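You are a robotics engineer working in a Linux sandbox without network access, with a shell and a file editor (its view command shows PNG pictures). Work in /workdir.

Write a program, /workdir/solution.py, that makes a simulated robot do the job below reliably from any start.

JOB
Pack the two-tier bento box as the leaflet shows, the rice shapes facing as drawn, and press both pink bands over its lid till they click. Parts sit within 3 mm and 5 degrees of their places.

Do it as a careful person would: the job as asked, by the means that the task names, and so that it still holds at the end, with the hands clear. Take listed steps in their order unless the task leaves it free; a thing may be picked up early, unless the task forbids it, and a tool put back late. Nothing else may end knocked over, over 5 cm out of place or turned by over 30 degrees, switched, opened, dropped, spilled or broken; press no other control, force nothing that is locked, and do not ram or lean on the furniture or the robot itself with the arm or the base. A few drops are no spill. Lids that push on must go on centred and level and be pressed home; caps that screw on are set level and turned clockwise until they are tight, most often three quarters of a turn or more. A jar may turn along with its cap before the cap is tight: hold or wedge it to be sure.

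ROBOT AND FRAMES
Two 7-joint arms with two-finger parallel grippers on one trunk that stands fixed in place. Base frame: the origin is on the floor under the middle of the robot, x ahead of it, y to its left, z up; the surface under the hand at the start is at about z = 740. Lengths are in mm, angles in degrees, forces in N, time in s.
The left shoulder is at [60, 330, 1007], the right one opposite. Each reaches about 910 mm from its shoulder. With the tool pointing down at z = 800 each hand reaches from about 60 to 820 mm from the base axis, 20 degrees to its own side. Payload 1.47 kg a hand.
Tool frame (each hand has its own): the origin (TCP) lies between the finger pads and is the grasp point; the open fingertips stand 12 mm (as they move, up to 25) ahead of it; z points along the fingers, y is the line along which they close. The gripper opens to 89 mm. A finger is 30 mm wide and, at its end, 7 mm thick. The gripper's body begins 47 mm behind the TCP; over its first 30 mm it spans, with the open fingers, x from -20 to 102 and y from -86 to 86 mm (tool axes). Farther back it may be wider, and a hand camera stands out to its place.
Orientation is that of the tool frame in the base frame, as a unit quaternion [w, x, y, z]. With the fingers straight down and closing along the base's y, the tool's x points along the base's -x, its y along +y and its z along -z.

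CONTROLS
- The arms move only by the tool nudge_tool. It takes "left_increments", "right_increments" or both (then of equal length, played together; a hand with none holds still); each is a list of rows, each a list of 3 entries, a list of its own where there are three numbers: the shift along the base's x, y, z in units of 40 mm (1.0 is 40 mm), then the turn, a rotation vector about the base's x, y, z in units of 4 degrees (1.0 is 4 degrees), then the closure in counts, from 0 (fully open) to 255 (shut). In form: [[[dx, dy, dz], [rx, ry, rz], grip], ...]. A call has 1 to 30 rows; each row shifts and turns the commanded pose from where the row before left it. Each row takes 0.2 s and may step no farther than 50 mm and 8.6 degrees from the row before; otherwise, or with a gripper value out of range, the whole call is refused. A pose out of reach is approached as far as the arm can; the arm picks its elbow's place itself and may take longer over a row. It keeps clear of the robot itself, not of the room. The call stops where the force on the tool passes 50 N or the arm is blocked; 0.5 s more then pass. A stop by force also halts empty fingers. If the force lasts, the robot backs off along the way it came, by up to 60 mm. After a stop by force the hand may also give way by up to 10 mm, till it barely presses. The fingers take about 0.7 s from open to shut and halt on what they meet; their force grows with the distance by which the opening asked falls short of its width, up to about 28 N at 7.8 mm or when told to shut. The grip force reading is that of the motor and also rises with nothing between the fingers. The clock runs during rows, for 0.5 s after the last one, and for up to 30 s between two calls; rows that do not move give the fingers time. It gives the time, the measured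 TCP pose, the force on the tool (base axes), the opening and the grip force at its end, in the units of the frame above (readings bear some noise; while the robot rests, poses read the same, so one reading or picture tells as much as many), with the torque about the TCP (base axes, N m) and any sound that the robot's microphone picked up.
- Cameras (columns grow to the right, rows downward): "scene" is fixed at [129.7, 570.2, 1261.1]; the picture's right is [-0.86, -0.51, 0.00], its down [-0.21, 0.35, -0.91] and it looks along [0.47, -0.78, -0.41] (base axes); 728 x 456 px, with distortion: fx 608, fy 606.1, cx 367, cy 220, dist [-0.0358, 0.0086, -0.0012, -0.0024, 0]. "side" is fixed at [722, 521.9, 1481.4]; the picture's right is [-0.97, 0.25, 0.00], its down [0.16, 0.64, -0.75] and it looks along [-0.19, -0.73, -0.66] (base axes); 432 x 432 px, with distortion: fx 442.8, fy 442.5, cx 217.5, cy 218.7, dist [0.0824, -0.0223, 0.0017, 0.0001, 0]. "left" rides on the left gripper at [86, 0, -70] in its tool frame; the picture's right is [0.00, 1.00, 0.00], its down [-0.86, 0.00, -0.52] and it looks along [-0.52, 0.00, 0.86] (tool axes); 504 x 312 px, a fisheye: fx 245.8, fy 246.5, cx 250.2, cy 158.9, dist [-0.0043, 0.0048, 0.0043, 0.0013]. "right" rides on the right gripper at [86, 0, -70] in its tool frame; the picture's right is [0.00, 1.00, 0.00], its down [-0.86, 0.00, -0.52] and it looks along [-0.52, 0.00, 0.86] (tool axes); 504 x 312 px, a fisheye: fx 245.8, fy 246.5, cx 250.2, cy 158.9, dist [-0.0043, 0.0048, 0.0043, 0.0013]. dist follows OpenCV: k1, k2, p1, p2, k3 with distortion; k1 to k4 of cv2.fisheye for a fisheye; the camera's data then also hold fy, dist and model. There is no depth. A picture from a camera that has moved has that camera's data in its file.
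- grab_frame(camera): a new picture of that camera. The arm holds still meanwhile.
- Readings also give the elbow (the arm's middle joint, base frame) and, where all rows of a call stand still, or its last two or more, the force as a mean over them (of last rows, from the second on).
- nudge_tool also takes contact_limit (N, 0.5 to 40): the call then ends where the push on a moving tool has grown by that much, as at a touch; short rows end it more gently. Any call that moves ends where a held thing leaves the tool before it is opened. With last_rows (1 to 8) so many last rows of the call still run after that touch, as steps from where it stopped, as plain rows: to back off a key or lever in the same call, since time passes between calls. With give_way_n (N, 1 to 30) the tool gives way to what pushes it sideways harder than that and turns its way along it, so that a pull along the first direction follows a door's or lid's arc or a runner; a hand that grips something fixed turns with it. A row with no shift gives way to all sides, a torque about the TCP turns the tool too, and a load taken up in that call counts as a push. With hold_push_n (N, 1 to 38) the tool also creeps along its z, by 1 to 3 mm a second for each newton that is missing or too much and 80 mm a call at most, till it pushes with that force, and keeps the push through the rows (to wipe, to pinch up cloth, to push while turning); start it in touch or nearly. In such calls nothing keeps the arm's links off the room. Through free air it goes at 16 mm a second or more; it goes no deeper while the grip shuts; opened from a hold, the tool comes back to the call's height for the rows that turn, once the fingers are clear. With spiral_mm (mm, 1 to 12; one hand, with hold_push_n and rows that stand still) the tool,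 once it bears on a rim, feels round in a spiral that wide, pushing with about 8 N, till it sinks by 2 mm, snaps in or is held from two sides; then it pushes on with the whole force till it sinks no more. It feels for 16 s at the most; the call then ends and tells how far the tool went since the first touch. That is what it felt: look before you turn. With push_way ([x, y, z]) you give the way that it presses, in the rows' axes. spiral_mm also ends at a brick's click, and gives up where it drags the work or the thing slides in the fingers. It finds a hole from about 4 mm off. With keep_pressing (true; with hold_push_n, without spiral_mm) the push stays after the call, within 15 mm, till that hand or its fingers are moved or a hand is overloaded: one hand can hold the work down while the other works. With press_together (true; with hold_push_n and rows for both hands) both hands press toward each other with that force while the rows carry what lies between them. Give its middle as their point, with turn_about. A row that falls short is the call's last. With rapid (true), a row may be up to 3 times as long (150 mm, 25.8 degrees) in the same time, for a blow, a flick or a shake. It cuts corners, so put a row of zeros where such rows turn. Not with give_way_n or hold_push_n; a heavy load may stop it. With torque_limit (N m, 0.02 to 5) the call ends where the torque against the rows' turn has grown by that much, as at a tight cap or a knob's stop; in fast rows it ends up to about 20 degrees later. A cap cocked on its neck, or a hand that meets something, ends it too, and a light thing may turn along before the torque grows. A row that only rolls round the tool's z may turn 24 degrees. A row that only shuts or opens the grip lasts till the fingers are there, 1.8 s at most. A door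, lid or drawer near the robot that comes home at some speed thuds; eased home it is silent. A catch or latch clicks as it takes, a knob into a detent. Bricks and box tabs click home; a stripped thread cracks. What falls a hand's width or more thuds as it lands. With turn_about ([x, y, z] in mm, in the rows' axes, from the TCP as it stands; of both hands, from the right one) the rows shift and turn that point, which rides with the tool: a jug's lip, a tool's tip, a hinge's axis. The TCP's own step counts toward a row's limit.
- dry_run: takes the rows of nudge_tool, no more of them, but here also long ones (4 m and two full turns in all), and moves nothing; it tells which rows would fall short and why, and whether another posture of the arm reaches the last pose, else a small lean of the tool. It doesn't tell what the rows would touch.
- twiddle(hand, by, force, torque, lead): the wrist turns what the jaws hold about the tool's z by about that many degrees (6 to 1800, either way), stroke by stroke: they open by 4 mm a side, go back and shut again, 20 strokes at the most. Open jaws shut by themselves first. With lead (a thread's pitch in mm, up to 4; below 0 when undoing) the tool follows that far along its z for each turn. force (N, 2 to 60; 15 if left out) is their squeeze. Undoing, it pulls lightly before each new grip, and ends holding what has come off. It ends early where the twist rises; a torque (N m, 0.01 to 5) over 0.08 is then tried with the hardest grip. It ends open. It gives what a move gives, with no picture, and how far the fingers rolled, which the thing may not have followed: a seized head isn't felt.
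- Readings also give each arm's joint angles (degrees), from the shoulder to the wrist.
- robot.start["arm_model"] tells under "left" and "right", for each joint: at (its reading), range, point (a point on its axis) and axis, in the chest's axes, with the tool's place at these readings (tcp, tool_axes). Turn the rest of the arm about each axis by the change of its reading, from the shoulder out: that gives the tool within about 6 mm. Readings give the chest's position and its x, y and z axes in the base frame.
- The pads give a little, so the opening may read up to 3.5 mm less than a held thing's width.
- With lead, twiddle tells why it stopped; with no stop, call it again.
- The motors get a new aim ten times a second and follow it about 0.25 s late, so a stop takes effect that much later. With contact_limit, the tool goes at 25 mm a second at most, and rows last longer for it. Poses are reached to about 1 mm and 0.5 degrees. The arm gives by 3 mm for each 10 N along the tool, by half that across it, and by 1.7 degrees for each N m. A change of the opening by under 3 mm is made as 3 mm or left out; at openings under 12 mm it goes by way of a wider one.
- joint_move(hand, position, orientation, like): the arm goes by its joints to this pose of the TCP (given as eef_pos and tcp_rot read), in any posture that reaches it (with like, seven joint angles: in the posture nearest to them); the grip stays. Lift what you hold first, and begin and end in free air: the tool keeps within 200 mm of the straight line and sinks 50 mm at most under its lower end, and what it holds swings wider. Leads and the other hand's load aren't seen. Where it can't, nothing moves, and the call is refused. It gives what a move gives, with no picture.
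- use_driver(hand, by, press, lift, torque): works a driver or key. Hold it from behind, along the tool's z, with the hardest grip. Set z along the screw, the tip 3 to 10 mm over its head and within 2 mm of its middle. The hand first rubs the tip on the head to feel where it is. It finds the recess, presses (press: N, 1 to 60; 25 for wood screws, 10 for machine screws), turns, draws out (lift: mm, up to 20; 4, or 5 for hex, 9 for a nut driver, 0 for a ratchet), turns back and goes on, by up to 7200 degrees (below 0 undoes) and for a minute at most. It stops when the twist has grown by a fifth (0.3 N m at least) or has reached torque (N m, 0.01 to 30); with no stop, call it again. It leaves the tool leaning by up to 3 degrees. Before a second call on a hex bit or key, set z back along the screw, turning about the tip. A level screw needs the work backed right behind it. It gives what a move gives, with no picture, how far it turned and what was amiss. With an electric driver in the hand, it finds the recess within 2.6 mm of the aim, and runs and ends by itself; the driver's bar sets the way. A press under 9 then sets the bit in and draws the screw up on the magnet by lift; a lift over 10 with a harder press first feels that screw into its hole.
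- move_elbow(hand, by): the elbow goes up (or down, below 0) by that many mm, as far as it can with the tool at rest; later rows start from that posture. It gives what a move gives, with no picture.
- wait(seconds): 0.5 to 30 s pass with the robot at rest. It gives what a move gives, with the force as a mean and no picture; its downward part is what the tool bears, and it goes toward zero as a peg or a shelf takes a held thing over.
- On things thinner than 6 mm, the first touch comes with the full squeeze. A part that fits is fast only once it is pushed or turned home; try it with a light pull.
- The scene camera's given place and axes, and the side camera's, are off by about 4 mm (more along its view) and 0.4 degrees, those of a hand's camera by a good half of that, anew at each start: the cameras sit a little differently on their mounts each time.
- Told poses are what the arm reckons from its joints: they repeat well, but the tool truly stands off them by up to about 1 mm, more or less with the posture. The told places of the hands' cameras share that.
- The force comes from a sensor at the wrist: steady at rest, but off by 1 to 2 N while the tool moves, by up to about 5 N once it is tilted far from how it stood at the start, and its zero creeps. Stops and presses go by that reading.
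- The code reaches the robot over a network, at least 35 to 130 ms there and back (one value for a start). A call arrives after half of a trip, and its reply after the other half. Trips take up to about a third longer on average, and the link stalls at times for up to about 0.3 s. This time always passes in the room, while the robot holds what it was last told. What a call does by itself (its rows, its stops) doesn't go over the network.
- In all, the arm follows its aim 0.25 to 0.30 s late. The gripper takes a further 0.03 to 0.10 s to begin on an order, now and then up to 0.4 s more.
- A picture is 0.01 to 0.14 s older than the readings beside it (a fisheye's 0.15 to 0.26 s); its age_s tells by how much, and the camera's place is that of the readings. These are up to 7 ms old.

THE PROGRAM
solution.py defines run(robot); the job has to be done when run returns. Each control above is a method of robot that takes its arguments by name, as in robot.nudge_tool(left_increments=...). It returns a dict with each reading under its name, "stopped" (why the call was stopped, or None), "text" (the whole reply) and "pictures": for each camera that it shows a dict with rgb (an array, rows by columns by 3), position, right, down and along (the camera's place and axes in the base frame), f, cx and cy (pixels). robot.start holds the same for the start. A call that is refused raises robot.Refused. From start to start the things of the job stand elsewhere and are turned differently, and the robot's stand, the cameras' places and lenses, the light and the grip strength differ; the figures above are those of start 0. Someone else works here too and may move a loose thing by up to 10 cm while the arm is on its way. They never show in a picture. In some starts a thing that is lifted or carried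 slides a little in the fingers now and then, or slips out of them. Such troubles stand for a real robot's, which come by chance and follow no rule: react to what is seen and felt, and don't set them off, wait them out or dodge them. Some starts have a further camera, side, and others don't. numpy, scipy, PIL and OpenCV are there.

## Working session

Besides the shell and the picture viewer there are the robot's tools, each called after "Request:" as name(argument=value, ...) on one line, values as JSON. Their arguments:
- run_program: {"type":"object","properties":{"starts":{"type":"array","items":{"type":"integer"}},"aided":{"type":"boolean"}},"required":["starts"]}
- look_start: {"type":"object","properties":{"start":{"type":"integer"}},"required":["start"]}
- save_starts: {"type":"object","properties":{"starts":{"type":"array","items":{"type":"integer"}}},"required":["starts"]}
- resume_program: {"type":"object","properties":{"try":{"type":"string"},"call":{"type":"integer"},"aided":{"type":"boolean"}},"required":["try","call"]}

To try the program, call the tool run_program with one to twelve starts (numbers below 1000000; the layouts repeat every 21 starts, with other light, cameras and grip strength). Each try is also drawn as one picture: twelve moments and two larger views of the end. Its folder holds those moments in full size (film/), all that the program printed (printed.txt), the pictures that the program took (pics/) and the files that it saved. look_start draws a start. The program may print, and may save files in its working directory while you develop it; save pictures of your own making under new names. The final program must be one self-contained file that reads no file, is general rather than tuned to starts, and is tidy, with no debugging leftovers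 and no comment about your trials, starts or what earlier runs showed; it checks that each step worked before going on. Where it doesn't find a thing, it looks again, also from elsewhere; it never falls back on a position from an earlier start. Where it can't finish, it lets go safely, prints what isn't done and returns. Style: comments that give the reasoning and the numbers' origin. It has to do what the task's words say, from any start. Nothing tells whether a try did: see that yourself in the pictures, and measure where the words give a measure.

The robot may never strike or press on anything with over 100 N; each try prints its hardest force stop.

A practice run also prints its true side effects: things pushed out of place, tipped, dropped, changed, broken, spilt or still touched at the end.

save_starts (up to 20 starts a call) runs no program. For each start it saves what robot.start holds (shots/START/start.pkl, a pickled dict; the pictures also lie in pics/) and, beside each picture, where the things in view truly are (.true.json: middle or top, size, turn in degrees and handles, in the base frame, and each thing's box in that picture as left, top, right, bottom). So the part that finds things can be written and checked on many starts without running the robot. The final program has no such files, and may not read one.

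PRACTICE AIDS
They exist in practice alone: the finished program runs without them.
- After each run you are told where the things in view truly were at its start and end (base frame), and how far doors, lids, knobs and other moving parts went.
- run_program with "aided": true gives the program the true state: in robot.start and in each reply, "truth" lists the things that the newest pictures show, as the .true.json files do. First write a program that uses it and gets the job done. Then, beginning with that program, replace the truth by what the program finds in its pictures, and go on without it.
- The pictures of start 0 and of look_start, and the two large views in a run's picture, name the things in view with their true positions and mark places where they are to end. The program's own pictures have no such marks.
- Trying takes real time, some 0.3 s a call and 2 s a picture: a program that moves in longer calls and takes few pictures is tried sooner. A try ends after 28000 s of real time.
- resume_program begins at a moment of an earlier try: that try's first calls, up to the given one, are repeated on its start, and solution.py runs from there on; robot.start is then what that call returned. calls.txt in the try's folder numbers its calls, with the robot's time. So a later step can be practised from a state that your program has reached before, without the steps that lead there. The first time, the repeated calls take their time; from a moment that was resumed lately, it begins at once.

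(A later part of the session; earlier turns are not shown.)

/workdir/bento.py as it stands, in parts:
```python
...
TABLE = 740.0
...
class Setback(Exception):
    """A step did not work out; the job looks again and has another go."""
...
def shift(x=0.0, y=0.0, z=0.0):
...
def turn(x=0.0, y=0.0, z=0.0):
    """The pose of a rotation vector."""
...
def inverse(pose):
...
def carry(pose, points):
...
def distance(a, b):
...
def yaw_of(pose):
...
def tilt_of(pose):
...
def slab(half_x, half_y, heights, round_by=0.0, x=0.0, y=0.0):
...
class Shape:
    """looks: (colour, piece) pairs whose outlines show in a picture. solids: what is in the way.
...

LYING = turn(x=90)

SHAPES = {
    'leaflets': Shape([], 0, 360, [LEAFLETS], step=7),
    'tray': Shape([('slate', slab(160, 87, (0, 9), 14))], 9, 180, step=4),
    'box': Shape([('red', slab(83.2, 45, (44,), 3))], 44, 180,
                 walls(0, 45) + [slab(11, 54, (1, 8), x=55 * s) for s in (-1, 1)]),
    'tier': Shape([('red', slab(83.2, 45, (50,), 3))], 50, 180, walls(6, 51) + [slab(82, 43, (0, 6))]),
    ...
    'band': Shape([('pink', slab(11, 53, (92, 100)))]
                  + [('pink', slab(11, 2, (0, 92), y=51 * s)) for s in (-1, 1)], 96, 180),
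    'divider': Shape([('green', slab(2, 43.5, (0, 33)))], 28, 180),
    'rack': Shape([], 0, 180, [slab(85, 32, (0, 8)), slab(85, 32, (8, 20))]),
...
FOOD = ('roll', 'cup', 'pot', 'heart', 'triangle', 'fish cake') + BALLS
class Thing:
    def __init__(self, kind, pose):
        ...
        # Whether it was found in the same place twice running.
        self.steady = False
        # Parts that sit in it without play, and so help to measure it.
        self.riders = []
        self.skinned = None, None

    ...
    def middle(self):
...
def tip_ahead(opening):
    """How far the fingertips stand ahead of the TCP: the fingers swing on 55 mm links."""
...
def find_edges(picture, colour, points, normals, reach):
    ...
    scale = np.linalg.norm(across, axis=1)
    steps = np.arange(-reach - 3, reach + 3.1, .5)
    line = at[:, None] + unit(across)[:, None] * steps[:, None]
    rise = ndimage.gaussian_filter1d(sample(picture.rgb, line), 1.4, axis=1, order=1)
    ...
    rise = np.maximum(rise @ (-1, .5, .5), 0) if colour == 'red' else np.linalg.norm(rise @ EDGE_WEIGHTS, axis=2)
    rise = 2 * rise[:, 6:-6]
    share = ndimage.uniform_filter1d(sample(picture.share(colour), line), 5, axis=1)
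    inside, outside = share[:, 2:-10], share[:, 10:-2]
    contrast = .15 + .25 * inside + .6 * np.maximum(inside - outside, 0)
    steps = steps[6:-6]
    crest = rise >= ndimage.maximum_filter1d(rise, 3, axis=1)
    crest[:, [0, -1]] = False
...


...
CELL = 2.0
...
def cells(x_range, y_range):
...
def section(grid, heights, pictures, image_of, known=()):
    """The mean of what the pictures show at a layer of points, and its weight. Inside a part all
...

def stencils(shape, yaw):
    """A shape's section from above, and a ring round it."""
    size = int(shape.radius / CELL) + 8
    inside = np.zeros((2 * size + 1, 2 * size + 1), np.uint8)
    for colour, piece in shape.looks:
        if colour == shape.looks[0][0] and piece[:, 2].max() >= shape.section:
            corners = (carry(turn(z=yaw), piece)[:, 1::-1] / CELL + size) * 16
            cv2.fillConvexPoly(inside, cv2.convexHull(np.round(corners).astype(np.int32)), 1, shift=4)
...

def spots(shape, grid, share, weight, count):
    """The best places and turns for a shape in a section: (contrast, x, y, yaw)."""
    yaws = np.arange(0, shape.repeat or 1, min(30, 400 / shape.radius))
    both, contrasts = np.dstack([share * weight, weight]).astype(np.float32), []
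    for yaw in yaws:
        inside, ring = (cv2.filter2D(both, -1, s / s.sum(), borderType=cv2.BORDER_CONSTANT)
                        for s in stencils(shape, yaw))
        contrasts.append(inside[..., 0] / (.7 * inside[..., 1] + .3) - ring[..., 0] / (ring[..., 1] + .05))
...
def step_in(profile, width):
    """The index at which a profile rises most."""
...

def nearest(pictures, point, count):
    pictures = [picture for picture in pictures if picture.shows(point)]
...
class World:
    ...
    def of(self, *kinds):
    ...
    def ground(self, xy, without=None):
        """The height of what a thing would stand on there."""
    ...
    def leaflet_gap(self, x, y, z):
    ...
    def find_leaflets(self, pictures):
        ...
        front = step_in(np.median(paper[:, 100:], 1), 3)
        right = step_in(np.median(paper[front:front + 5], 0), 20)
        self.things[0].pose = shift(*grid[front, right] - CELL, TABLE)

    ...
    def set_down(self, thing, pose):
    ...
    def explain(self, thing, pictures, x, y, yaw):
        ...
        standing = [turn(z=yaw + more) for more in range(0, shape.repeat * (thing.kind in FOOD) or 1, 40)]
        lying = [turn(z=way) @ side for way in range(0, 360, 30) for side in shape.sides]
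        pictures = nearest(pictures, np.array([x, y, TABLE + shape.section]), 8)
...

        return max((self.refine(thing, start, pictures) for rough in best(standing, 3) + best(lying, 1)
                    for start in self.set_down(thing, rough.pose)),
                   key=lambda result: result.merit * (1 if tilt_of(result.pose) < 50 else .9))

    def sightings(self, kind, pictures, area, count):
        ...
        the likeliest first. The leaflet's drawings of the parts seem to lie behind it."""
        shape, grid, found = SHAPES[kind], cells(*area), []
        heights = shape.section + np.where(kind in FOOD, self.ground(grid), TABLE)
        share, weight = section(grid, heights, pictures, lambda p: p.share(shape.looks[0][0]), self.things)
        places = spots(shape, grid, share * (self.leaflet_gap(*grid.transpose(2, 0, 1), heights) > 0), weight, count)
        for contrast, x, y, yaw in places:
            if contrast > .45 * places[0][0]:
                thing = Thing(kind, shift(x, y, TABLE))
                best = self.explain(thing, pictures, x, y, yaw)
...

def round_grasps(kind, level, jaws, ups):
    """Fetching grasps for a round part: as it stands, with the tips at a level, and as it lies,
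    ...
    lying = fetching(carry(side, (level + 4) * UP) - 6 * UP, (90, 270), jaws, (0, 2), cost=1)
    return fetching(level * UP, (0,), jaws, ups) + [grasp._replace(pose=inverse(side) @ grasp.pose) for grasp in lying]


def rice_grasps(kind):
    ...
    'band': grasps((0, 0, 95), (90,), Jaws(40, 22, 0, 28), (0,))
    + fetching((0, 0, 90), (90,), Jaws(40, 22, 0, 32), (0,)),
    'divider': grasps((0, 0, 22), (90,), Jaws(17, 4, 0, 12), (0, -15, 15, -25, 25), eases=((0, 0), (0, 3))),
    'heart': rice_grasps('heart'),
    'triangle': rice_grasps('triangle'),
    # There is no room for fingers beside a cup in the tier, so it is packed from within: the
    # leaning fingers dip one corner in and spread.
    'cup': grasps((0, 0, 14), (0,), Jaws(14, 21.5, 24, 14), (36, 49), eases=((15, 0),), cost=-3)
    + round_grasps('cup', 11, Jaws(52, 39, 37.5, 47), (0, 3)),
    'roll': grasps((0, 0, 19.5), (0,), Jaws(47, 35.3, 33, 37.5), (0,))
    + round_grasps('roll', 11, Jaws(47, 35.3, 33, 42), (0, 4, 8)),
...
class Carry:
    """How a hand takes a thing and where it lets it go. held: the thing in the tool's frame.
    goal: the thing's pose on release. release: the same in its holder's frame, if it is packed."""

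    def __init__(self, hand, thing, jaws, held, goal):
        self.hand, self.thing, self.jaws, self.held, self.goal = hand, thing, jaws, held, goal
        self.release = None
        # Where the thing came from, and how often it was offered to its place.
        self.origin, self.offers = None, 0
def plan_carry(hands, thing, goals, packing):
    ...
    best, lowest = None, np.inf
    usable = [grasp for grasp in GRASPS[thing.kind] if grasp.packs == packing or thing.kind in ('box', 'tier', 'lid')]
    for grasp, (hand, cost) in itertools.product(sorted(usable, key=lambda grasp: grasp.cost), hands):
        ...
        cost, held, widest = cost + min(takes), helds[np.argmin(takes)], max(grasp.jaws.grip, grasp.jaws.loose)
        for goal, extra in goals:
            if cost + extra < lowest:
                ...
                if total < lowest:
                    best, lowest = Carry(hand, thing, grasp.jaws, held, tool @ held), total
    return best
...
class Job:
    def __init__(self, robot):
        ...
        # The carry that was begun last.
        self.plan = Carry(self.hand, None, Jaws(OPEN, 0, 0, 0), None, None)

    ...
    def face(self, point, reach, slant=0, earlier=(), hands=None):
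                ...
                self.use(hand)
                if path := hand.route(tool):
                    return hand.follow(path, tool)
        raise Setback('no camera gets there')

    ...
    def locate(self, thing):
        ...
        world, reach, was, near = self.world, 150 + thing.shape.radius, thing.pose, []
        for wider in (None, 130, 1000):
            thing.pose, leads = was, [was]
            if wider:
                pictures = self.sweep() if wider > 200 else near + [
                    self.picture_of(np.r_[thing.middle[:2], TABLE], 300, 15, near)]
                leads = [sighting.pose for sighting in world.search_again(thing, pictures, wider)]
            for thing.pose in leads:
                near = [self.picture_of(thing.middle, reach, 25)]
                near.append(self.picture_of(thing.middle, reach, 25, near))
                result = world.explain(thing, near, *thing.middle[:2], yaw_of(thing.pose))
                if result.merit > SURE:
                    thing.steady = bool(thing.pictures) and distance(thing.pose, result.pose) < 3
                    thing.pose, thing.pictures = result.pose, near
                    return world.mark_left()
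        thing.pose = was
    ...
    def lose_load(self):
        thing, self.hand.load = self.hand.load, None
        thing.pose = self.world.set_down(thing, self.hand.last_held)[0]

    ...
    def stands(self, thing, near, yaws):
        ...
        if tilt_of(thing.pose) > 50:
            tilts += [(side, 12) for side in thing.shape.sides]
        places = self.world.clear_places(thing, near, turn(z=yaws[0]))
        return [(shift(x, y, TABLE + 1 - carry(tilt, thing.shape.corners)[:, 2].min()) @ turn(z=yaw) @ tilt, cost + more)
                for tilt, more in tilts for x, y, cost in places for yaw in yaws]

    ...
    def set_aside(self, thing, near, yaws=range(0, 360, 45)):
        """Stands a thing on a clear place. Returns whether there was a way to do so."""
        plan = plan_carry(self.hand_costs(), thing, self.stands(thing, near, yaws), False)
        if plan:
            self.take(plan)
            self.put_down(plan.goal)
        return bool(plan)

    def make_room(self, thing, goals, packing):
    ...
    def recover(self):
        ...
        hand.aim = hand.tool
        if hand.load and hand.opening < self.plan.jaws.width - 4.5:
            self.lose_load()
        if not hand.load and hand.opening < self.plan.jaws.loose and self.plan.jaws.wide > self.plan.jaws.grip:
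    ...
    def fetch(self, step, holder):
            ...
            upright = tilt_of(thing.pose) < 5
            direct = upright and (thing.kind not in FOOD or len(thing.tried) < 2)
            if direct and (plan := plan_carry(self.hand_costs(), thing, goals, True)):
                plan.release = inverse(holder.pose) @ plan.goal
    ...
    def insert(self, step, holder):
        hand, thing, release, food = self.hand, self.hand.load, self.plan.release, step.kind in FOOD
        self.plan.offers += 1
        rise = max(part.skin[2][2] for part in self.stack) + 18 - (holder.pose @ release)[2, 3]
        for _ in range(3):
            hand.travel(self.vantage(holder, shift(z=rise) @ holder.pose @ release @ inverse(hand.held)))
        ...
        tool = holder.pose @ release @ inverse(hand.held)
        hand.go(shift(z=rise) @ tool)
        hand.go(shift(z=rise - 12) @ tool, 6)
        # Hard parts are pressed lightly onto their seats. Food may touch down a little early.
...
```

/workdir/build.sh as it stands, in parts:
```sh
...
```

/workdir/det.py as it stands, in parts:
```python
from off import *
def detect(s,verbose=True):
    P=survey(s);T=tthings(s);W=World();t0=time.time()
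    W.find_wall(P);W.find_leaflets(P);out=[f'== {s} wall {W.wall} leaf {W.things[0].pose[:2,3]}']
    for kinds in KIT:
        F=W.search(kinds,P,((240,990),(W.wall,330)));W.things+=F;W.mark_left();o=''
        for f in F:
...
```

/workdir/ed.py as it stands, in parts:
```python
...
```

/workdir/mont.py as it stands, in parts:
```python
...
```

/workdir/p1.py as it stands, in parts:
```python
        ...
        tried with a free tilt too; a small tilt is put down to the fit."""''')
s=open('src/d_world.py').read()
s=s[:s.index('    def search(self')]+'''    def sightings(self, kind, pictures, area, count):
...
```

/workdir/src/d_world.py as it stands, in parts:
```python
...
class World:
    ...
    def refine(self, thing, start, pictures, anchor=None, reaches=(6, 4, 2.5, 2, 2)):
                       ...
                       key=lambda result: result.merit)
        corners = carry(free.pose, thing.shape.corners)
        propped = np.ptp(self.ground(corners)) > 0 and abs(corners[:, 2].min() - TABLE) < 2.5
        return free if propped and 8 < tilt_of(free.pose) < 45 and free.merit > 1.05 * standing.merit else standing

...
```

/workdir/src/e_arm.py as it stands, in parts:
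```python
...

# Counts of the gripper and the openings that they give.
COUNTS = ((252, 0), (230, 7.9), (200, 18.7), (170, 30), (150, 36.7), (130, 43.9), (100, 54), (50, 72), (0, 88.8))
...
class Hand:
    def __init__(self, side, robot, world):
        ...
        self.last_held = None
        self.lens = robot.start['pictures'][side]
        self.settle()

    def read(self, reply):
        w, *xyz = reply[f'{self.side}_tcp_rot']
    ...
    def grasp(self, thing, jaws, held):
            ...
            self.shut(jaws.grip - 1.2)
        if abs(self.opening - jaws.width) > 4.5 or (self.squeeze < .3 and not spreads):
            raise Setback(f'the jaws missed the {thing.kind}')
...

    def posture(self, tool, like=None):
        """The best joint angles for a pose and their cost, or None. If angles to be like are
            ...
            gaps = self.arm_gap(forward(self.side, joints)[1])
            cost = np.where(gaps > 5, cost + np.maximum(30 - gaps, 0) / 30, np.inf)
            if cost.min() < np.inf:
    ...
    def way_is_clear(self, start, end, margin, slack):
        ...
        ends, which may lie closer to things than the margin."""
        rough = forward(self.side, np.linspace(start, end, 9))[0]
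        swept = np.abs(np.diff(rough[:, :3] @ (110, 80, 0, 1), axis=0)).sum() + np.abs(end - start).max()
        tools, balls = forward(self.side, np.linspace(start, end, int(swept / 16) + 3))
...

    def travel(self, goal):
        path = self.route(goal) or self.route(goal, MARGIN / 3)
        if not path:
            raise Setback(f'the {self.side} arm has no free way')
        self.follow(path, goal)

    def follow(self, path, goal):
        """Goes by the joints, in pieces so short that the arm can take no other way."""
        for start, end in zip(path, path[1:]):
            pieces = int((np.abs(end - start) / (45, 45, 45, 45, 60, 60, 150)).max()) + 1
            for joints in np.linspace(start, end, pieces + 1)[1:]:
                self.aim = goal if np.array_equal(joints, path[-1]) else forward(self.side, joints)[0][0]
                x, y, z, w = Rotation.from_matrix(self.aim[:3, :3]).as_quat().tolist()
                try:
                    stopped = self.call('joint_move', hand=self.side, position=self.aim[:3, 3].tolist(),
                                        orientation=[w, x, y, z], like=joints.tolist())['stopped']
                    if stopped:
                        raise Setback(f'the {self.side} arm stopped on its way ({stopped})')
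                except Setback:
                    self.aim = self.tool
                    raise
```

```bash
cd /workdir && cat > p3.py <<'E'
from ed import sub
sub('d','''        right = step_in(np.median(paper[front:front + 5], 0), 20)
''','''        # Its end is the first rise that lasts for 60 mm: pale food is shorter, and farther on
        # the tier may hide a piece of it.
        foot = ndimage.grey_opening(np.median(paper[front:front + 5], 0), 30)
        right = step_in(np.maximum.accumulate(foot), 6)
''')
# refusals
sub('e','''        self.lens = robot.start['pictures'][side]
''','''        self.lens = robot.start['pictures'][side]
        # Postures to which joint_move found no way.
        self.refused = np.zeros((0, 7))
''')
sub('e','''    def posture(self, tool, like=None):''','''    def shunned(self, joints):
        return (np.abs(joints[:, None] - self.refused).max(2) < 10).any(1)

    def posture(self, tool, like=None):''')
sub('e','''            cost = np.where(gaps > 5, cost + np.maximum(30 - gaps, 0) / 30, np.inf)''','''            cost = np.where((gaps > 5) & ~self.shunned(joints), cost + np.maximum(30 - gaps, 0) / 30, np.inf)''')
sub('e','''        rough = forward(self.side, np.linspace(start, end, 9))[0]
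''','''        if self.shunned(waypoints(start, end)).any():
            return False
        rough = forward(self.side, np.linspace(start, end, 9))[0]
''')
sub('e','''# Counts of the gripper''','''def waypoints(start, end):
    """Cuts a move of the joints into pieces so short that the arm can take no other way."""
    pieces = int((np.abs(end - start) / (45, 45, 45, 45, 60, 60, 150)).max()) + 1
    return np.linspace(start, end, pieces + 1)[1:]


# Counts of the gripper''')
s=open('src/e_arm.py').read()
s=s[:s.index('    def travel(')]+'''    def travel(self, goal):
        """Goes to a pose by the joints, and by another way if joint_move refuses one."""
        for _ in range(4):
            path = self.route(goal) or self.route(goal, MARGIN / 3)
            if not path:
                break
            if all(self.swing(joints, goal if np.array_equal(joints, path[-1]) else forward(self.side, joints)[0][0])
                   for leg in zip(path, path[1:]) for joints in waypoints(*leg)):
                return
        raise Setback(f'the {self.side} arm has no free way')

    def swing(self, joints, tool):
        """Returns whether joint_move took the order."""
        x, y, z, w = Rotation.from_matrix(tool[:3, :3]).as_quat().tolist()
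        try:
            stopped = self.call('joint_move', hand=self.side, position=tool[:3, 3].tolist(),
                                orientation=[w, x, y, z], like=joints.tolist())['stopped']
        except Setback:
            self.refused = np.vstack([self.refused, joints])
            return False
        self.aim = self.tool if stopped else tool
        if stopped:
            raise Setback(f'the {self.side} arm stopped on its way ({stopped})')
        return True
'''
open('src/e_arm.py','w').write(s)
sub('g','''                if path := hand.route(tool):
                    return hand.follow(path, tool)''','''                if hand.route(tool):
                    return hand.travel(tool)''')
sub('g','''            if path := hand.route(tool):
                hand.follow(path, tool)
''','''            if hand.route(tool):
                hand.travel(tool)
''')
sub('g','''        self.plan.offers += 1
''','')
sub('g','''        hand.go(shift(z=rise) @ tool)
''','''        self.plan.offers += 1
        hand.go(shift(z=rise) @ tool)
''')
# lost loads
sub('g','''        if hand.load and hand.opening < self.plan.jaws.width - 4.5:
''','''        if hand.load and hand.opening < max(self.plan.jaws.width - 4.5, 2):
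''')
sub('e','''        if abs(self.opening - jaws.width) > 4.5 or (''','''        if abs(self.opening - jaws.width) > min(4.5, jaws.width / 2) or (''')
sub('g','''        thing.pose = self.world.set_down(thing, self.hand.last_held)[0]''','''        thing.pose, thing.fell = self.world.set_down(thing, self.hand.last_held)[0], True''')
sub('b','''        self.steady = False
''','''        self.steady = False
        # Whether it has fallen since it was last seen.
        self.fell = False
''')
sub('g','''        for wider in (None, 130, 1000):''','''        for wider in (None, 130, 1000)[thing.fell:]:''')
sub('g','''                pictures = self.sweep() if wider > 200 else near + [
                    self.picture_of(np.r_[thing.middle[:2], TABLE], 300, 15, near)]
                leads = [sighting.pose for sighting in world.search_again(thing, pictures, wider)]
''','''                pictures = self.sweep() if wider > 200 else near[:1]
                while len(pictures) < 3:
                    pictures.append(self.picture_of(np.r_[thing.middle[:2], TABLE], 300, 15, pictures))
                leads = [sighting.pose for sighting in world.search_again(thing, pictures, wider)]
''')
sub('g','''                result = world.explain(thing, near, *thing.middle[:2], yaw_of(thing.pose))
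''','''                result = max(world.explain(thing, near, *thing.middle[:2], yaw_of(thing.pose)),
                             world.refine(thing, thing.pose, near), key=credit)
''')
sub('g','''                    thing.pose, thing.pictures = result.pose, near
''','''                    thing.pose, thing.pictures, thing.fell = result.pose, near, False
''')
sub('d','''        return max((self.refine(thing, start, pictures) for rough in best(standing, 3) + best(lying, 1)
                    for start in self.set_down(thing, rough.pose)),
                   key=lambda result: result.merit * (1 if tilt_of(result.pose) < 50 else .9))
''','''        return max((self.refine(thing, start, pictures) for rough in best(standing, 3) + best(lying, 1)
                    for start in self.set_down(thing, rough.pose)), key=credit)
''')
sub('d','''def nearest(''','''def credit(result):
    """A thing is taken to have fallen over only if that fits clearly better."""
    return result.merit * (1 if tilt_of(result.pose) < 50 else .9)


def nearest(''')
sub('d','''        lying = [turn(z=way) @ side for way in range(0, 360, 30) for side in shape.sides]''','''        lying = [turn(z=yaw + more) @ side for more in range(0, 360, 30) for side in shape.sides]''')
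sub('d','''def stencils(shape, yaw):
    """A shape's section from above, and a ring round it."""
    size = int(shape.radius / CELL) + 8
''','''def stencils(shape, pose):
    """A turned shape's section from above, and a ring round it."""
    size = int(np.hypot(shape.radius, shape.height / 2) / CELL) + 8
''')
sub('d','''            corners = (carry(turn(z=yaw), piece)[:, 1::-1] / CELL + size) * 16''','''            corners = (carry(pose, piece - shape.middle)[:, 1::-1] / CELL + size) * 16''')
sub('d',''' and piece[:, 2].max() >= shape.section:''',''' and (piece[:, 2].max() >= shape.section or tilt_of(pose) > 50):''')
sub('d','''def spots(shape, grid, share, weight, count):
    """The best places and turns for a shape in a section: (contrast, x, y, yaw)."""
    yaws = np.arange(0, shape.repeat or 1, min(30, 400 / shape.radius))
''','''def spots(shape, grid, share, weight, count, side=None):
    """The best places and turns in a section for a shape that stands, or lies on a side:
    (contrast, x, y, yaw)."""
    yaws = np.arange(0, (shape.repeat or 1) if side is None else 360, min(30, 400 / shape.radius))
''')
sub('d','''for s in stencils(shape, yaw))''','''for s in stencils(shape, turn(z=yaw) if side is None else turn(z=yaw) @ side))''')
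sub('d','''        shape, grid, found = SHAPES[kind], cells(*area), []
        heights = shape.section + np.where(kind in FOOD, self.ground(grid), TABLE)
        share, weight = section(grid, heights, pictures, lambda p: p.share(shape.looks[0][0]), self.things)
        places = spots(shape, grid, share * (self.leaflet_gap(*grid.transpose(2, 0, 1), heights) > 0), weight, count)
        for contrast, x, y, yaw in places:
            if contrast > .45 * places[0][0]:
''','''        shape, grid, places, found = SHAPES[kind], cells(*area), [], []
        # Food that lies looks much like food that stands; a divider or a band does not.
        for side in [None] + list(shape.sides[:1]) * (kind not in FOOD):
            heights = shape.section if side is None else np.ptp(carry(side, shape.corners)[:, 2])
            heights = heights + np.where(kind in FOOD, self.ground(grid), TABLE)
            share, weight = section(grid, heights, pictures, lambda p: p.share(shape.looks[0][0]), self.things)
            share *= self.leaflet_gap(*grid.transpose(2, 0, 1), heights) > 0
            places += spots(shape, grid, share, weight, count, side)
        places = sorted(places, reverse=True)[:count]
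        for contrast, x, y, yaw in places:
            if contrast > .45 * places[0][0]:
''')
sub('b',"""for s in (-1, 1)], 96, 180),
    'divider': Shape([('green', slab(2, 43.5, (0, 33)))], 28, 180),""","""for s in (-1, 1)], 96, 180, sides=[FLAT]),
    'divider': Shape([('green', slab(2, 43.5, (0, 33)))], 28, 180, sides=[FLAT, LYING]),""")
sub('b','LYING = turn(x=90)','LYING, FLAT = turn(x=90), turn(y=90)')
# grasps
sub('f','''def round_grasps(kind, level, jaws, ups):''','''def laid(side, lying):
    """Grasps that were given for a thing on its side, in the thing's own frame."""
    return [grasp._replace(pose=inverse(side) @ grasp.pose, packs=False) for grasp in lying]


def round_grasps(kind, level, jaws, ups):''')
sub('f',''' + [grasp._replace(pose=inverse(side) @ grasp.pose) for grasp in lying]

''',''' + laid(side, lying)

''')
sub('f','''    + fetching((0, 0, 90), (90,), Jaws(40, 22, 0, 32), (0,)),
    'divider': grasps((0, 0, 22), (90,), Jaws(17, 4, 0, 12), (0, -15, 15, -25, 25), eases=((0, 0), (0, 3))),
''','''    + fetching((0, 0, 90), (90,), Jaws(40, 22, 0, 32), (0,))
    + laid(FLAT, grasps((66, 51, 3), (0, 180), Jaws(24, 4, 0, 16), (35, 45, 55))
           + grasps((66, -51, 3), (0, 180), Jaws(24, 4, 0, 16), (35, 45, 55))),
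    # A divider that lies flat is taken by its long edges, with the fingers' corners down on the
    # table, and stood on its end. From there it can be taken by its faces.
    'divider': grasps((0, 0, 22), (90,), Jaws(17, 4, 0, 12), (0, -15, 15, -25, 25, -45, 45), eases=((0, 0), (0, 3)))
    + laid(FLAT, grasps((16.5, 15, 8.9), (90,), Jaws(45, 33, 0, 42), (45,))
           + grasps((16.5, -15, 8.9), (270,), Jaws(45, 33, 0, 42), (45,))),
''')
sub('f',"""if grasp.packs == packing or thing.kind in ('box', 'tier', 'lid')]""","""if grasp.packs == packing or not (packing or thing.kind in FOOD)]""")
sub('g','''            direct = upright and (thing.kind not in FOOD or len(thing.tried) < 2)
''','''            direct = thing.kind not in FOOD or (upright and len(thing.tried) < 2)
''')
sub('g','''        return [(shift(x, y, TABLE + 1 - carry(tilt, thing.shape.corners)[:, 2].min()) @ turn(z=yaw) @ tilt, cost + more)
''','''        level = TABLE + (1 if thing.kind in FOOD else -.5)
        return [(shift(x, y, level - carry(tilt, thing.shape.corners)[:, 2].min()) @ turn(z=yaw) @ tilt, cost + more)
''')
sub('g','''            tilts += [(side, 12) for side in thing.shape.sides]''','''            tilts += [(side, 12) for side in thing.shape.sides if side is not FLAT]''')
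# meatball
sub('c','''    steps = np.arange(-reach - 3, reach + 3.1, .5)
''','''    steps = np.arange(-reach - 6, reach + 6.1, .5)
''')
sub('c','''    rise = 2 * rise[:, 6:-6]
''','''    rise, steps = 2 * rise[:, 12:-12], steps[12:-12]
''')
sub('c','''    inside, outside = share[:, 2:-10], share[:, 10:-2]
''','''    # Colours are compared 2 px to either side; the meatball's speckle takes 5 px to fade.
    apart = 10 if colour == 'brown' else 4
    inside, outside = (share[:, 12 + way:12 + way + len(steps)] for way in (-4, apart))
''')
sub('c','''    steps = steps[6:-6]
''','')
E
python p3.py && sh build.sh && sed -i 's/W.search(kinds,P,((240,990),(W.wall,330)))/W.search(kinds,P)/; s/^def detect/_s=World.sightings\ndef _sg(w,k,*a):\n    r=_s(w,k,*a);w.debug[k]=r;return r\nWorld.sightings=_sg\ndef detect/; s/^    for kinds in KIT:/    for kinds in KIT:\n        W.debug={}/' det.py && cat > t1.py <<'E'
from rv import *
for name in('030_19','029_19','030_16','030_0','030_12'):
    R=Run(name);P=[R.pic(n) for n in range(1,13)];W=World();W.wall=R.F[13]['wall'];W.find_leaflets(P);print(name,W.things[0].pose[:2,3])
R=Run('030_12');j=job_at(R,77);m,=j.world.of('meatball')
for ns in((76,77),(79,80),(97,98)):
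    r=j.world.explain(m,[R.pic(n) for n in ns],459,-311,0);print(r.pose[:3,3],r.merit,r.edges,r.contrast)
R=Run('030_16');j=job_at(R,31);W=j.world
d=min(W.of('divider'),key=lambda t:distance(t.pose,shift(342,-45,744)));d.pose=shift(479,36,740)
P=[R.pic(n) for n in(79,80,83)]
for t in W.search_again(d,P,130): print(t.pose[:3,3],t.middle,tilt_of(t.pose),t.score)
d.pose=W.search_again(d,P,130)[0].pose;box,=W.of('box');j.stack=[box]
p=plan_carry(j.hand_costs(),d,j.stands(d,(400,-220),range(0,360,45)),False)
T=d.pose@inverse(p.held);print(T[:3,3],T[:3,2]*10,T[:3,0]*10,p.goal[:3,3],p.goal[:3,1],(p.goal@inverse(p.held))[:3,3],(p.goal@inverse(p.held))[:3,2]*10,carry(inverse(d.pose),carry(T,np.array([[15.5,0,tip_ahead(33)],[-15.5,0,tip_ahead(33)]]))))
d.pose=p.goal
p=plan_carry(j.hand_costs(),d,[(box.pose@r,0) for r in releases(STEPS[1])],True)
T=d.pose@inverse(p.held);print(T[:3,3],T[:3,2]*10,T[:3,0]*10,(p.goal@inverse(p.held))[:3,2]*10)
b=W.of('band')[0];b.pose=W.set_down(b,shift(450,-150,0)@turn(z=30)@FLAT)[0]
p=plan_carry(j.hand_costs(),b,j.stands(b,(400,-220),range(0,360,45)),False)
T=b.pose@inverse(p.held);print(T[:3,3],T[:3,2]*10,T[:3,0]*10,tilt_of(p.goal),(p.goal@inverse(p.held))[:3,3],(p.goal@inverse(p.held))[:3,2]*10)
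E
OMP_NUM_THREADS=1 python t1.py
```

```text
030_19 [ 872. -335.]
029_19 [ 872. -335.]
030_16 [ 864. -259.]
030_0 [ 860. -439.]
030_12 [ 866. -335.]
[ 459.5 -311.8  740. ] 0.13905991882372642 0.2976082390089573 0.25490567039536394
[ 459.4 -310.9  740. ] 0.20202159932245567 0.282147021063502 0.3803295506083447
[ 460.3 -312.   740. ] 0.23674458232030796 0.3569083863106682 0.3962795608069586
[472.4   4.5 742. ] [477.6  20.2 742. ] 89.99985369367175 0.6899479051142801
[482.7  35.9 742. ] [477.6  20.2 742. ] 90.00017287214826 0.6847884420728372Traceback (most recent call last):
  File "/workdir/t1.py", line 13, in <module>
    T=d.pose@inverse(p.held);print(T[:3,3],T[:3,2]*10,T[:3,0]*10,p.goal[:3,3],p.goal[:3,1],(p.goal@inverse(p.held))[:3,3],(p.goal@inverse(p.held))[:3,2]*10,carry(inverse(d.pose),carry(T,np.array([[15.5,0,tip_ahead(33)],[-15.5,0,tip_ahead(33)]]))))
                     ^^^^^^
AttributeError: 'NoneType' object has no attribute 'held'
```

```bash
cd /workdir && cat > p4.py <<'E'
from ed import sub
sub('f','''    + laid(FLAT, grasps((16.5, 15, 8.9), (90,), Jaws(45, 33, 0, 42), (45,))
           + grasps((16.5, -15, 8.9), (270,), Jaws(45, 33, 0, 42), (45,))),
''','''    + laid(FLAT, grasps((16.5, 15, 8.9), (90,), Jaws(45, 33, 0, 42), (45,)))
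    + laid(FLAT.T, grasps((-16.5, 15, 8.9), (90,), Jaws(45, 33, 0, 42), (45,))),
''')
E
python p4.py; sh build.sh; cat > t2.py <<'E'
from rv import *
R=Run('030_16');j=job_at(R,31);W=j.world
d=min(W.of('divider'),key=lambda t:distance(t.pose,shift(342,-45,744)));d.pose=shift(472.4,4.5,742)@turn(z=71.8)@FLAT
box,=W.of('box');j.stack=[box];print([(t.kind,t.middle) for t in W.things if distance(t.pose,d.pose)<150])
for g in GRASPS['divider'][-2:]:
  for sy in d.shape.symmetries:
    T=d.pose@sy@g.pose;print(T[:3,3],T[:3,2]*10,[(round(h.gap(T,45,d),1),difficulty(h,T,45,d,2)) for h in j.hands])
  print([round(difficulty(j.hands[1],G@g.pose,42,d,2),1) for G,c in j.stands(d,(400,-220),range(0,360,45))][24:])
E
OMP_NUM_THREADS=1 python t2.py
```

```text
[('box', array([341. , -16.3, 762.5])), ('band', array([518.9, -55.8, 790. ])), ('divider', array([341.2,  12. , 760.5])), ('divider', array([477.6,  20.2, 742. ]))]
[446.8  30.3 768.2] [ 6.7 -2.2 -7.1] [(np.float64(-0.8), inf), (np.float64(-0.8), inf)]
[508.3  10.1 715.8] [-6.7  2.2  7.1] [(np.float64(-266.8), inf), (np.float64(-266.8), inf)]
[np.float64(2.9), inf, inf, inf, np.float64(1.8), inf, np.float64(2.2), np.float64(1.8), inf, inf, inf, np.float64(1.9), np.float64(1.5), inf, inf, inf, inf, np.float64(3.0), np.float64(2.1), inf, inf, inf, inf, inf]
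[446.8  30.3 715.8] [ 6.7 -2.2  7.1] [(np.float64(-266.8), inf), (np.float64(-266.8), inf)]
[508.3  10.1 768.2] [-6.7  2.2 -7.1] [(np.float64(-12.5), inf), (np.float64(-12.5), inf)]
[np.float64(1.8), np.float64(2.3), inf, np.float64(1.6), np.float64(2.3), inf, inf, inf, np.float64(1.4), np.float64(1.4), np.float64(2.2), inf, inf, inf, inf, inf, inf, inf, inf, inf, inf, inf, np.float64(3.1), inf]
```

```bash
cd /workdir && cat > p4.py <<'E'
from ed import sub
sub('f','''    + laid(FLAT, grasps((16.5, 15, 8.9), (90,), Jaws(45, 33, 0, 42), (45,)))
    + laid(FLAT.T, grasps((-16.5, 15, 8.9), (90,), Jaws(45, 33, 0, 42), (45,))),
''','''    + [grasp for way in (1, -1) for lean in (0, 20, 45) for grasp in laid(turn(y=90 * way), grasps(
        (16.5 * way, lean / 3, 15.5 * np.sin(np.radians(lean)) - 1.8), (90,), Jaws(45, 33, 0, 42), (lean,)))],
''')
sub('f','''    + laid(FLAT, grasps((66, 51, 3), (0, 180), Jaws(24, 4, 0, 16), (35, 45, 55))
           + grasps((66, -51, 3), (0, 180), Jaws(24, 4, 0, 16), (35, 45, 55))),
''','''    + [grasp for y in (-51, 51)
       for grasp in laid(FLAT, grasps((66, y, 3), (0, 180), Jaws(24, 4, 0, 16), (0, 20, 35, 45, 55)))],
''')
sub('g','''[(side, 12) for side in thing.shape.sides if side is not FLAT]''','''[(side, 24 if side is FLAT else 12) for side in thing.shape.sides]''')
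E
python p4.py; sh build.sh; cat > t2.py <<'E'
from rv import *
R=Run('030_16');j=job_at(R,31);W=j.world
d=min(W.of('divider'),key=lambda t:distance(t.pose,shift(342,-45,744)));d.pose=shift(472.4,4.5,742)@turn(z=71.8)@FLAT
box,=W.of('box');j.stack=[box]
def show(p,d):
    T=d.pose@inverse(p.held);G=p.goal@inverse(p.held);print(p.hand.side,T[:3,3],T[:3,2]*10,T[2,0].round(1),'->',G[:3,3],G[:3,2]*10,'thing z',p.goal[2,:3]);d.pose=p.goal
for i in range(2): show(plan_carry(j.hand_costs(),d,j.stands(d,(400,-220),range(0,360,45)),False),d)
show(plan_carry(j.hand_costs(),d,[(box.pose@r,0) for r in releases(STEPS[1])],True),d)
b=W.of('band')[0];b.pose=W.set_down(b,shift(450,-150,0)@turn(z=30)@FLAT)[0]
show(plan_carry(j.hand_costs(),b,j.stands(b,(400,-220),range(0,360,45)),False),b)
E
OMP_NUM_THREADS=1 python t2.py; OMP_NUM_THREADS=1 timeout 500 python det.py | cut -c1-250
```

```text
right [446.8  30.3 768.5] [ 6.7 -2.2 -7.1] 0.7 -> [ 466.5 -279.5  815.3] [-7.1  0.  -7.1] thing z [0. 1. 0.]
right [ 466.5 -279.5  815.3] [-7.1  0.  -7.1] -0.7 -> [ 466.5 -279.5  815.3] [-7.1  0.  -7.1] thing z [0. 1. 0.]
== 1 wall -500.0 leaf [ 860. -339.] divider(0.34/0.44 @[726. 269.]) left 205->243 (743) 26s
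== 0 wall -600.0 leaf [ 860. -437.] left 127->145 (745) 29s
== 3 wall -500.0 leaf [ 864. -327.] divider(0.30/0.35 @[725. 267.]) left 217->243 (743) 28s
== 2 wall -600.0 leaf [ 862. -437.] pot[0.24 t82] left 130->144 (744) 31s
== 4 wall -500.0 leaf [ 868. -319.] divider(0.40/0.41 @[726. 270.]) left 214->244 (744) 25s
== 5 wall -500.0 leaf [ 876. -293.] divider(0.41/0.42 @[726. 275.]) !!heart[0.67 t0/20 e4 @[ 855. -404.] y12/10.0] left 212->244 (744) 27s
== 7 wall -500.0 leaf [ 868. -323.] divider(0.31/0.43 @[725. 268.]) left 217->243 (743) 26s
== 6 wall -500.0 leaf [ 862. -337.] divider(0.35/0.36 @[726. 274.]) !!meatball[0.18 t0/0 e14 @[ 897. -392.] y0/-175.0] left 209->243 (743) 29s
== 8 wall -500.0 leaf [ 866. -325.] divider(0.36/0.37 @[725. 267.]) left 172->244 (744) 24s
== 9 wall -498.0 leaf [ 866. -317.] divider(0.33/0.35 @[725. 270.]) pot[0.30 t82] left 185->243 (741) 24s
== 10 wall -500.0 leaf [ 860. -337.] divider(0.35/0.36 @[726. 266.]) left 237->245 (745) 25s
== 11 wall -548.0 leaf [ 862. -387.] divider(0.28/0.45 @[539. 352.]) left 189->195 (743) 26s
== 13 wall -498.0 leaf [ 862. -355.] divider(0.42/0.43 @[726. 272.]) left 234->244 (742) 24s
== 12 wall -500.0 leaf [ 864. -335.] divider(0.32/0.37 @[725. 269.]) !!cup[0.57 t0/20 e2 @[ 651. -456.] y0/-92.0] left 233->245 (745) 26s
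== 15 wall -548.0 leaf [ 866. -403.] !!meatball[0.26 t0/76 e13 @[ 861. -499.] y0/61.0] left 166->194 (742) 25s
== 14 wall -598.0 leaf [ 864. -445.] !!heart[0.66 t0/18 e1 @[ 483. -493.] y-139/-128.0] left 112->144 (742) 26s
== 17 wall -500.0 leaf [ 860. -337.] divider(0.36/0.43 @[725. 268.]) left 236->242 (742) 21s
== 16 wall -498.0 leaf [ 864. -259.] divider(0.30/0.38 @[726. 270.]) left 197->245 (743) 23s
== 18 wall -498.0 leaf [ 862. -337.] divider(0.33/0.42 @[724. 270.]) left 231->245 (743) 23s
== 19 wall -498.0 leaf [ 870. -335.] divider(0.32/0.40 @[726. 279.]) left 197->243 (741) 25s
== 20 wall -498.0 leaf [ 860. -337.] divider(0.37/0.39 @[724. 270.]) !!heart[0.55 t0/20 e1 @[ 623. -459.] y-65/-60.0] left 225->243 (741) 24sTraceback (most recent call last):
  File "/workdir/t2.py", line 8, in <module>
    show(plan_carry(j.hand_costs(),d,[(box.pose@r,0) for r in releases(STEPS[1])],True),d)
    ~~~~^^^^^^^^^^^^^^^^^^^^^^^^^^^^^^^^^^^^^^^^^^^^^^^^^^^^^^^^^^^^^^^^^^^^^^^^^^^^^^^^^^
  File "/workdir/t2.py", line 6, in show
    T=d.pose@inverse(p.held);G=p.goal@inverse(p.held);print(p.hand.side,T[:3,3],T[:3,2]*10,T[2,0].round(1),'->',G[:3,3],G[:3,2]*10,'thing z',p.goal[2,:3]);d.pose=p.goal
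                     ^^^^^^
AttributeError: 'NoneType' object has no attribute 'held'
```

```bash
cd /workdir && cat > p4.py <<'E'
from ed import sub
sub('f','''    + [grasp for way in (1, -1) for lean in (0, 20, 45) for grasp in laid(turn(y=90 * way), grasps(
        (16.5 * way, lean / 3, 15.5 * np.sin(np.radians(lean)) - 1.8), (90,), Jaws(45, 33, 0, 42), (lean,)))],
''','''    + [grasp for lean in (0, 20, 45) for grasp in laid(FLAT, grasps(
        (16.5, lean / 3, 15.5 * np.sin(np.radians(lean)) - 1.8), (90,), Jaws(45, 33, 0, 42), (lean,)))],
''')
sub('b','''BALLS = (''','''# A divider is also the same upside down.
SHAPES['divider'].symmetries += [shift(z=33) @ turn(x=180), shift(z=33) @ turn(y=180)]
BALLS = (''')
sub('d','''        for side in [None] + list(shape.sides[:1]) * (kind not in FOOD):''','''        for side in [None] + self.sides(kind)[:1] * (kind not in FOOD):''')
sub('d','''for side in shape.sides]
        pictures''','''for side in self.sides(thing.kind)]
        pictures''')
sub('d','''    def between(self, point):''','''    def sides(self, kind):
        """The sides that a thing may lie on. Food may have tumbled before the job began."""
        return list(SHAPES[kind].sides) if kind in FOOD or self.floor == TABLE else []

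    def between(self, point):''')
sub('d','''        return (270, 990), (self.wall, 330)''','''        return (270, 990), (self.wall, self.left if self.floor == TABLE else 330)''')
sub('d','''        propped = np.ptp(self.ground(corners)) > 0 and abs(corners[:, 2].min() - TABLE) < 2.5
''','''        propped = np.ptp(self.ground(corners)) > 0 and abs(corners[:, 2].min() - TABLE) < 2.5
        if 8<tilt_of(free.pose)<45 and free.merit>1.05*standing.merit and free.merit>.3: print('DBG',thing.kind,free.pose[:3,3].round(),np.ptp(self.ground(corners)),round(corners[:, 2].min() - TABLE,1),round(tilt_of(free.pose)),round(free.merit,2),round(standing.merit,2))
''')
E
python p4.py; sh build.sh; OMP_NUM_THREADS=1 python det.py 5 12 14 20 | cut -c1-150 | sort -u;  cat > t2.py <<'E'
from rv import *
R=Run('030_16');j=job_at(R,31);W=j.world
d=min(W.of('divider'),key=lambda t:distance(t.pose,shift(342,-45,744)));d.pose=shift(472.4,4.5,742)@turn(z=71.8)@FLAT
box,=W.of('box');j.stack=[box]
def show(p,d):
    T=d.pose@inverse(p.held);G=p.goal@inverse(p.held);print(p.hand.side,T[:3,3],T[:3,2]*10,T[2,0].round(1),'->',G[:3,3],G[:3,2]*10,'thing z',p.goal[2,:3]);d.pose=p.goal
show(plan_carry(j.hand_costs(),d,j.stands(d,(400,-220),range(0,360,45)),False),d)
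for g in GRASPS['divider'][10:14:2]:
    for sy in d.shape.symmetries:
        T=d.pose@sy@g.pose;print(T[:3,3],T[:3,2]*10,T[2,0].round(1),[(round(h.gap(T,17,d),1),difficulty(h,T,17,d,2)) for h in j.hands])
    for r in releases(STEPS[1]):
        T=box.pose@r@g.pose;print('  ',T[:3,2]*10,[(round(h.gap(T,12,d),1),difficulty(h,T,12,d,0)) for h in j.hands])
b=W.of('band')[0];b.pose=W.set_down(b,shift(450,-150,0)@turn(z=30)@FLAT)[0]
show(plan_carry(j.hand_costs(),b,j.stands(b,(400,-220),range(0,360,45)),False),b)
E
OMP_NUM_THREADS=1 python t2.py | sed 's/np.float64//g'
```

```text
== 12 wall -500.0 leaf [ 864. -335.] !!cup[0.57 t0/20 e2 @[ 651. -456.] y0/-92.0] left 233->245 (745) 20s
== 14 wall -598.0 leaf [ 864. -445.] !!heart[0.66 t0/18 e1 @[ 483. -493.] y-139/-128.0] left 112->144 (742) 21s
== 20 wall -498.0 leaf [ 860. -337.] !!heart[0.55 t0/20 e1 @[ 623. -459.] y-65/-60.0] left 225->243 (741) 18s
== 5 wall -500.0 leaf [ 876. -293.] !!heart[0.67 t0/20 e4 @[ 855. -404.] y12/10.0] left 212->244 (744) 18s
DBG cup [ 651. -450.  743.] 0.0 -1.7 21 0.79 0.57
DBG cup [ 720. -356.  745.] 9.002136478238185 -1.5 28 0.78 0.54
DBG fish cake [ 652. -251.  745.] 9.001581597562335 0.1 18 0.72 0.55
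DBG heart [ 487. -492.  743.] 0.0 -1.0 18 0.84 0.66
DBG heart [ 623. -454.  742.] 9.001581597562335 -2.8 20 0.71 0.55
DBG heart [ 623. -454.  742.] 9.001581597562335 -2.9 20 0.71 0.55
DBG heart [ 626. -450.  743.] 9.001581597562335 -3.2 18 0.61 0.52
DBG heart [ 850. -402.  744.] 0.0 -0.5 19 0.76 0.67
DBG heart [ 852. -397.  744.] 0.0 -1.2 19 0.75 0.6
DBG roll [ 509. -438.  746.] 9.00156566887756 -0.6 24 0.64 0.41
DBG roll [ 631. -442.  747.] 9.001323903469142 -0.8 30 0.69 0.4
right [446.8  30.3 768.5] [ 6.7 -2.2 -7.1] 0.7 -> [ 466.5 -279.5  815.3] [-7.1  0.  -7.1] thing z [0. 1. 0.]
[ 440.  -256.6  765.6] [-0.  -7.1  7.1] -0.7 [((-216.9), inf), ((-216.9), inf)]
[ 440.  -256.6  800.4] [ 0.  -7.1 -7.1] 0.7 [((-10.0), inf), ((-10.0), inf)]
[ 440.  -302.4  800.4] [ 0.   7.1 -7.1] 0.7 [((-48.9), inf), ((-48.9), inf)]
[ 440.  -302.4  765.6] [0.  7.1 7.1] -0.7 [((-216.9), inf), ((-216.9), inf)]
   [ 7.1  0.  -7.1] [((-29.0), inf), ((-29.0), inf)]
   [-7.1 -0.  -7.1] [((-11.1), inf), ((-11.1), inf)]
[ 440.  -256.6  800.4] [-0.  -7.1 -7.1] -0.7 [((-9.6), inf), ((-9.6), inf)]
[ 440.  -256.6  765.6] [-0.  -7.1  7.1] 0.7 [((-216.9), inf), ((-216.9), inf)]
[ 440.  -302.4  765.6] [0.  7.1 7.1] 0.7 [((-216.9), inf), ((-216.9), inf)]
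[ 440.  -302.4  800.4] [ 0.   7.1 -7.1] -0.7 [((-48.9), inf), ((-48.9), inf)]
   [-7.1 -0.  -7.1] [((-13.1), inf), ((-13.1), inf)]
   [ 7.1  0.  -7.1] [((-29.0), inf), ((-29.0), inf)]
right [ 544.9 -154.1  774.2] [-5.  -2.9 -8.2] 0.6 -> [ 636.8 -167.   819.6] [ 8.2  0.  -5.7] thing z [0. 0. 1.]
```

```bash
cd /workdir && cat > p4.py <<'E'
from ed import sub
import re
s=open('src/d_world.py').read();s=re.sub(r"        if 8<tilt_of.*\n","",s);open('src/d_world.py','w').write(s)
sub('d','''        corners = carry(free.pose, thing.shape.corners)
        propped = np.ptp(self.ground(corners)) > 0 and abs(corners[:, 2].min() - TABLE) < 2.5
''','''        around, lowest = carry(free.pose, thing.shape.corners * 1.6), carry(free.pose, thing.shape.corners)[:, 2].min()
        propped = np.ptp(self.ground(around)) > 0 and abs(lowest - TABLE) < 4.5
''')
sub('f','''    """How a hand takes a thing and where it lets it go. held: the thing in the tool's frame.
    goal: the thing's pose on release. release: the same in its holder's frame, if it is packed."""

    def __init__(self, hand, thing, jaws, held, goal):
        self.hand, self.thing, self.jaws, self.held, self.goal = hand, thing, jaws, held, goal
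''','''    """How a hand takes a thing and where it lets it go. held: the thing in the tool's frame.
    choice: which of the goals it goes to. goal: the thing's pose on release, which may differ from
    that by a symmetry. release: the same in its holder's frame, if it is packed."""

    def __init__(self, hand, thing, jaws, held=None, choice=None, goal=None):
        self.hand, self.thing, self.jaws, self.held, self.choice, self.goal = hand, thing, jaws, held, choice, goal
''')
sub('f','''        for goal, extra in goals:''','''        for choice, (goal, extra) in enumerate(goals):''')
sub('f','held, tool @ held), total','held, choice, tool @ held), total')
sub('g','Jaws(OPEN, 0, 0, 0), None, None)','Jaws(OPEN, 0, 0, 0))')
sub('g','''        plan = plan_carry(self.hand_costs(), thing, self.stands(thing, near, yaws), False)
        if plan:
            self.take(plan)
            self.put_down(plan.goal)
        return bool(plan)
''','''        goals = self.stands(thing, near, yaws)
        upright = [goal for goal in goals if tilt_of(goal[0]) < 50]
        while plan := plan_carry(self.hand_costs(), thing, goals, False):
            # If it cannot be stood up at once, it has to be left where it can be next time.
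            goal, _ = goals.pop(plan.choice)
            with self.world.without([thing]):
                if tilt_of(goal) < 50 or is_flat(goal) or plan_carry(
                        self.hand_costs(), Thing(thing.kind, goal), upright, False):
                    break
        if plan:
            self.take(plan)
            self.put_down(plan.goal)
        return bool(plan)
''')
sub('g',' or is_flat(goal) or plan_carry(\n                        self.hand_costs(), Thing(thing.kind, goal), upright, False):',' or plan_carry(self.hand_costs(), Thing(thing.kind, goal), upright, False):')
sub('g','''            goal, _ = goals.pop(plan.choice)
''','''            goal, cost = goals.pop(plan.choice)
''')
sub('g','''if tilt_of(goal) < 50 or plan_carry(self.hand_costs(), Thing(thing.kind, goal), upright, False):''','''if tilt_of(goal) < 50 or plan_carry(self.hand_costs(), Thing(thing.kind, goal), better, False):''')
sub('g','''        upright = [goal for goal in goals if tilt_of(goal[0]) < 50]
        while''','''        while''')
sub('g','''            with self.world.without([thing]):
                if tilt''','''            better = [other for other in goals if other[1] < cost - 6]
            with self.world.without([thing]):
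                if tilt''')
sub('g',"# If it cannot be stood up at once, it has to be left where it can be next time.","# If it cannot be stood up at once, it has to be left where the next grasp gets it on.")
E
python p4.py; sh build.sh; cat > t2.py <<'E'
from rv import *
import time
R=Run('030_16');j=job_at(R,31);W=j.world
d=min(W.of('divider'),key=lambda t:distance(t.pose,shift(342,-45,744)));d.pose=shift(472.4,4.5,742)@turn(z=71.8)@FLAT
box,=W.of('box');j.stack=[box]
def show(p):
    d=p.thing;T=d.pose@inverse(p.held);G=p.goal@inverse(p.held);print(p.hand.side,T[:3,3],T[:3,2]*10,T[2,0].round(1),'->',G[:3,3],G[:3,2]*10,'thing z',p.goal[2,:3],time.time()-t0);d.pose=p.goal
j.take=show;j.put_down=lambda g:0;t0=time.time()
for i in range(2): j.set_aside(d,(400,-220))
show(plan_carry(j.hand_costs(),d,[(box.pose@r,0) for r in releases(STEPS[1])],True))
E
OMP_NUM_THREADS=1 python t2.py
```

```text
right [446.8  30.3 768.5] [ 6.7 -2.2 -7.1] 0.7 -> [ 409.6 -288.9  815.3] [ 5.  -5.  -7.1] thing z [0. 1. 0.] 0.8992049694061279
right [ 444.5 -291.5  800.4] [-5.  -5.  -7.1] 0.7 -> [ 317.4 -216.   778.9] [-7.1  0.  -7.1] thing z [-0. -0. -1.] 1.0869410037994385
right [ 300.  -216.   786.1] [ -0.   0. -10.] -0.0 -> [341.  -44.6 790.6] [ -0.  -0. -10.] thing z [-0. -0. -1.] 1.1164131164550781
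```

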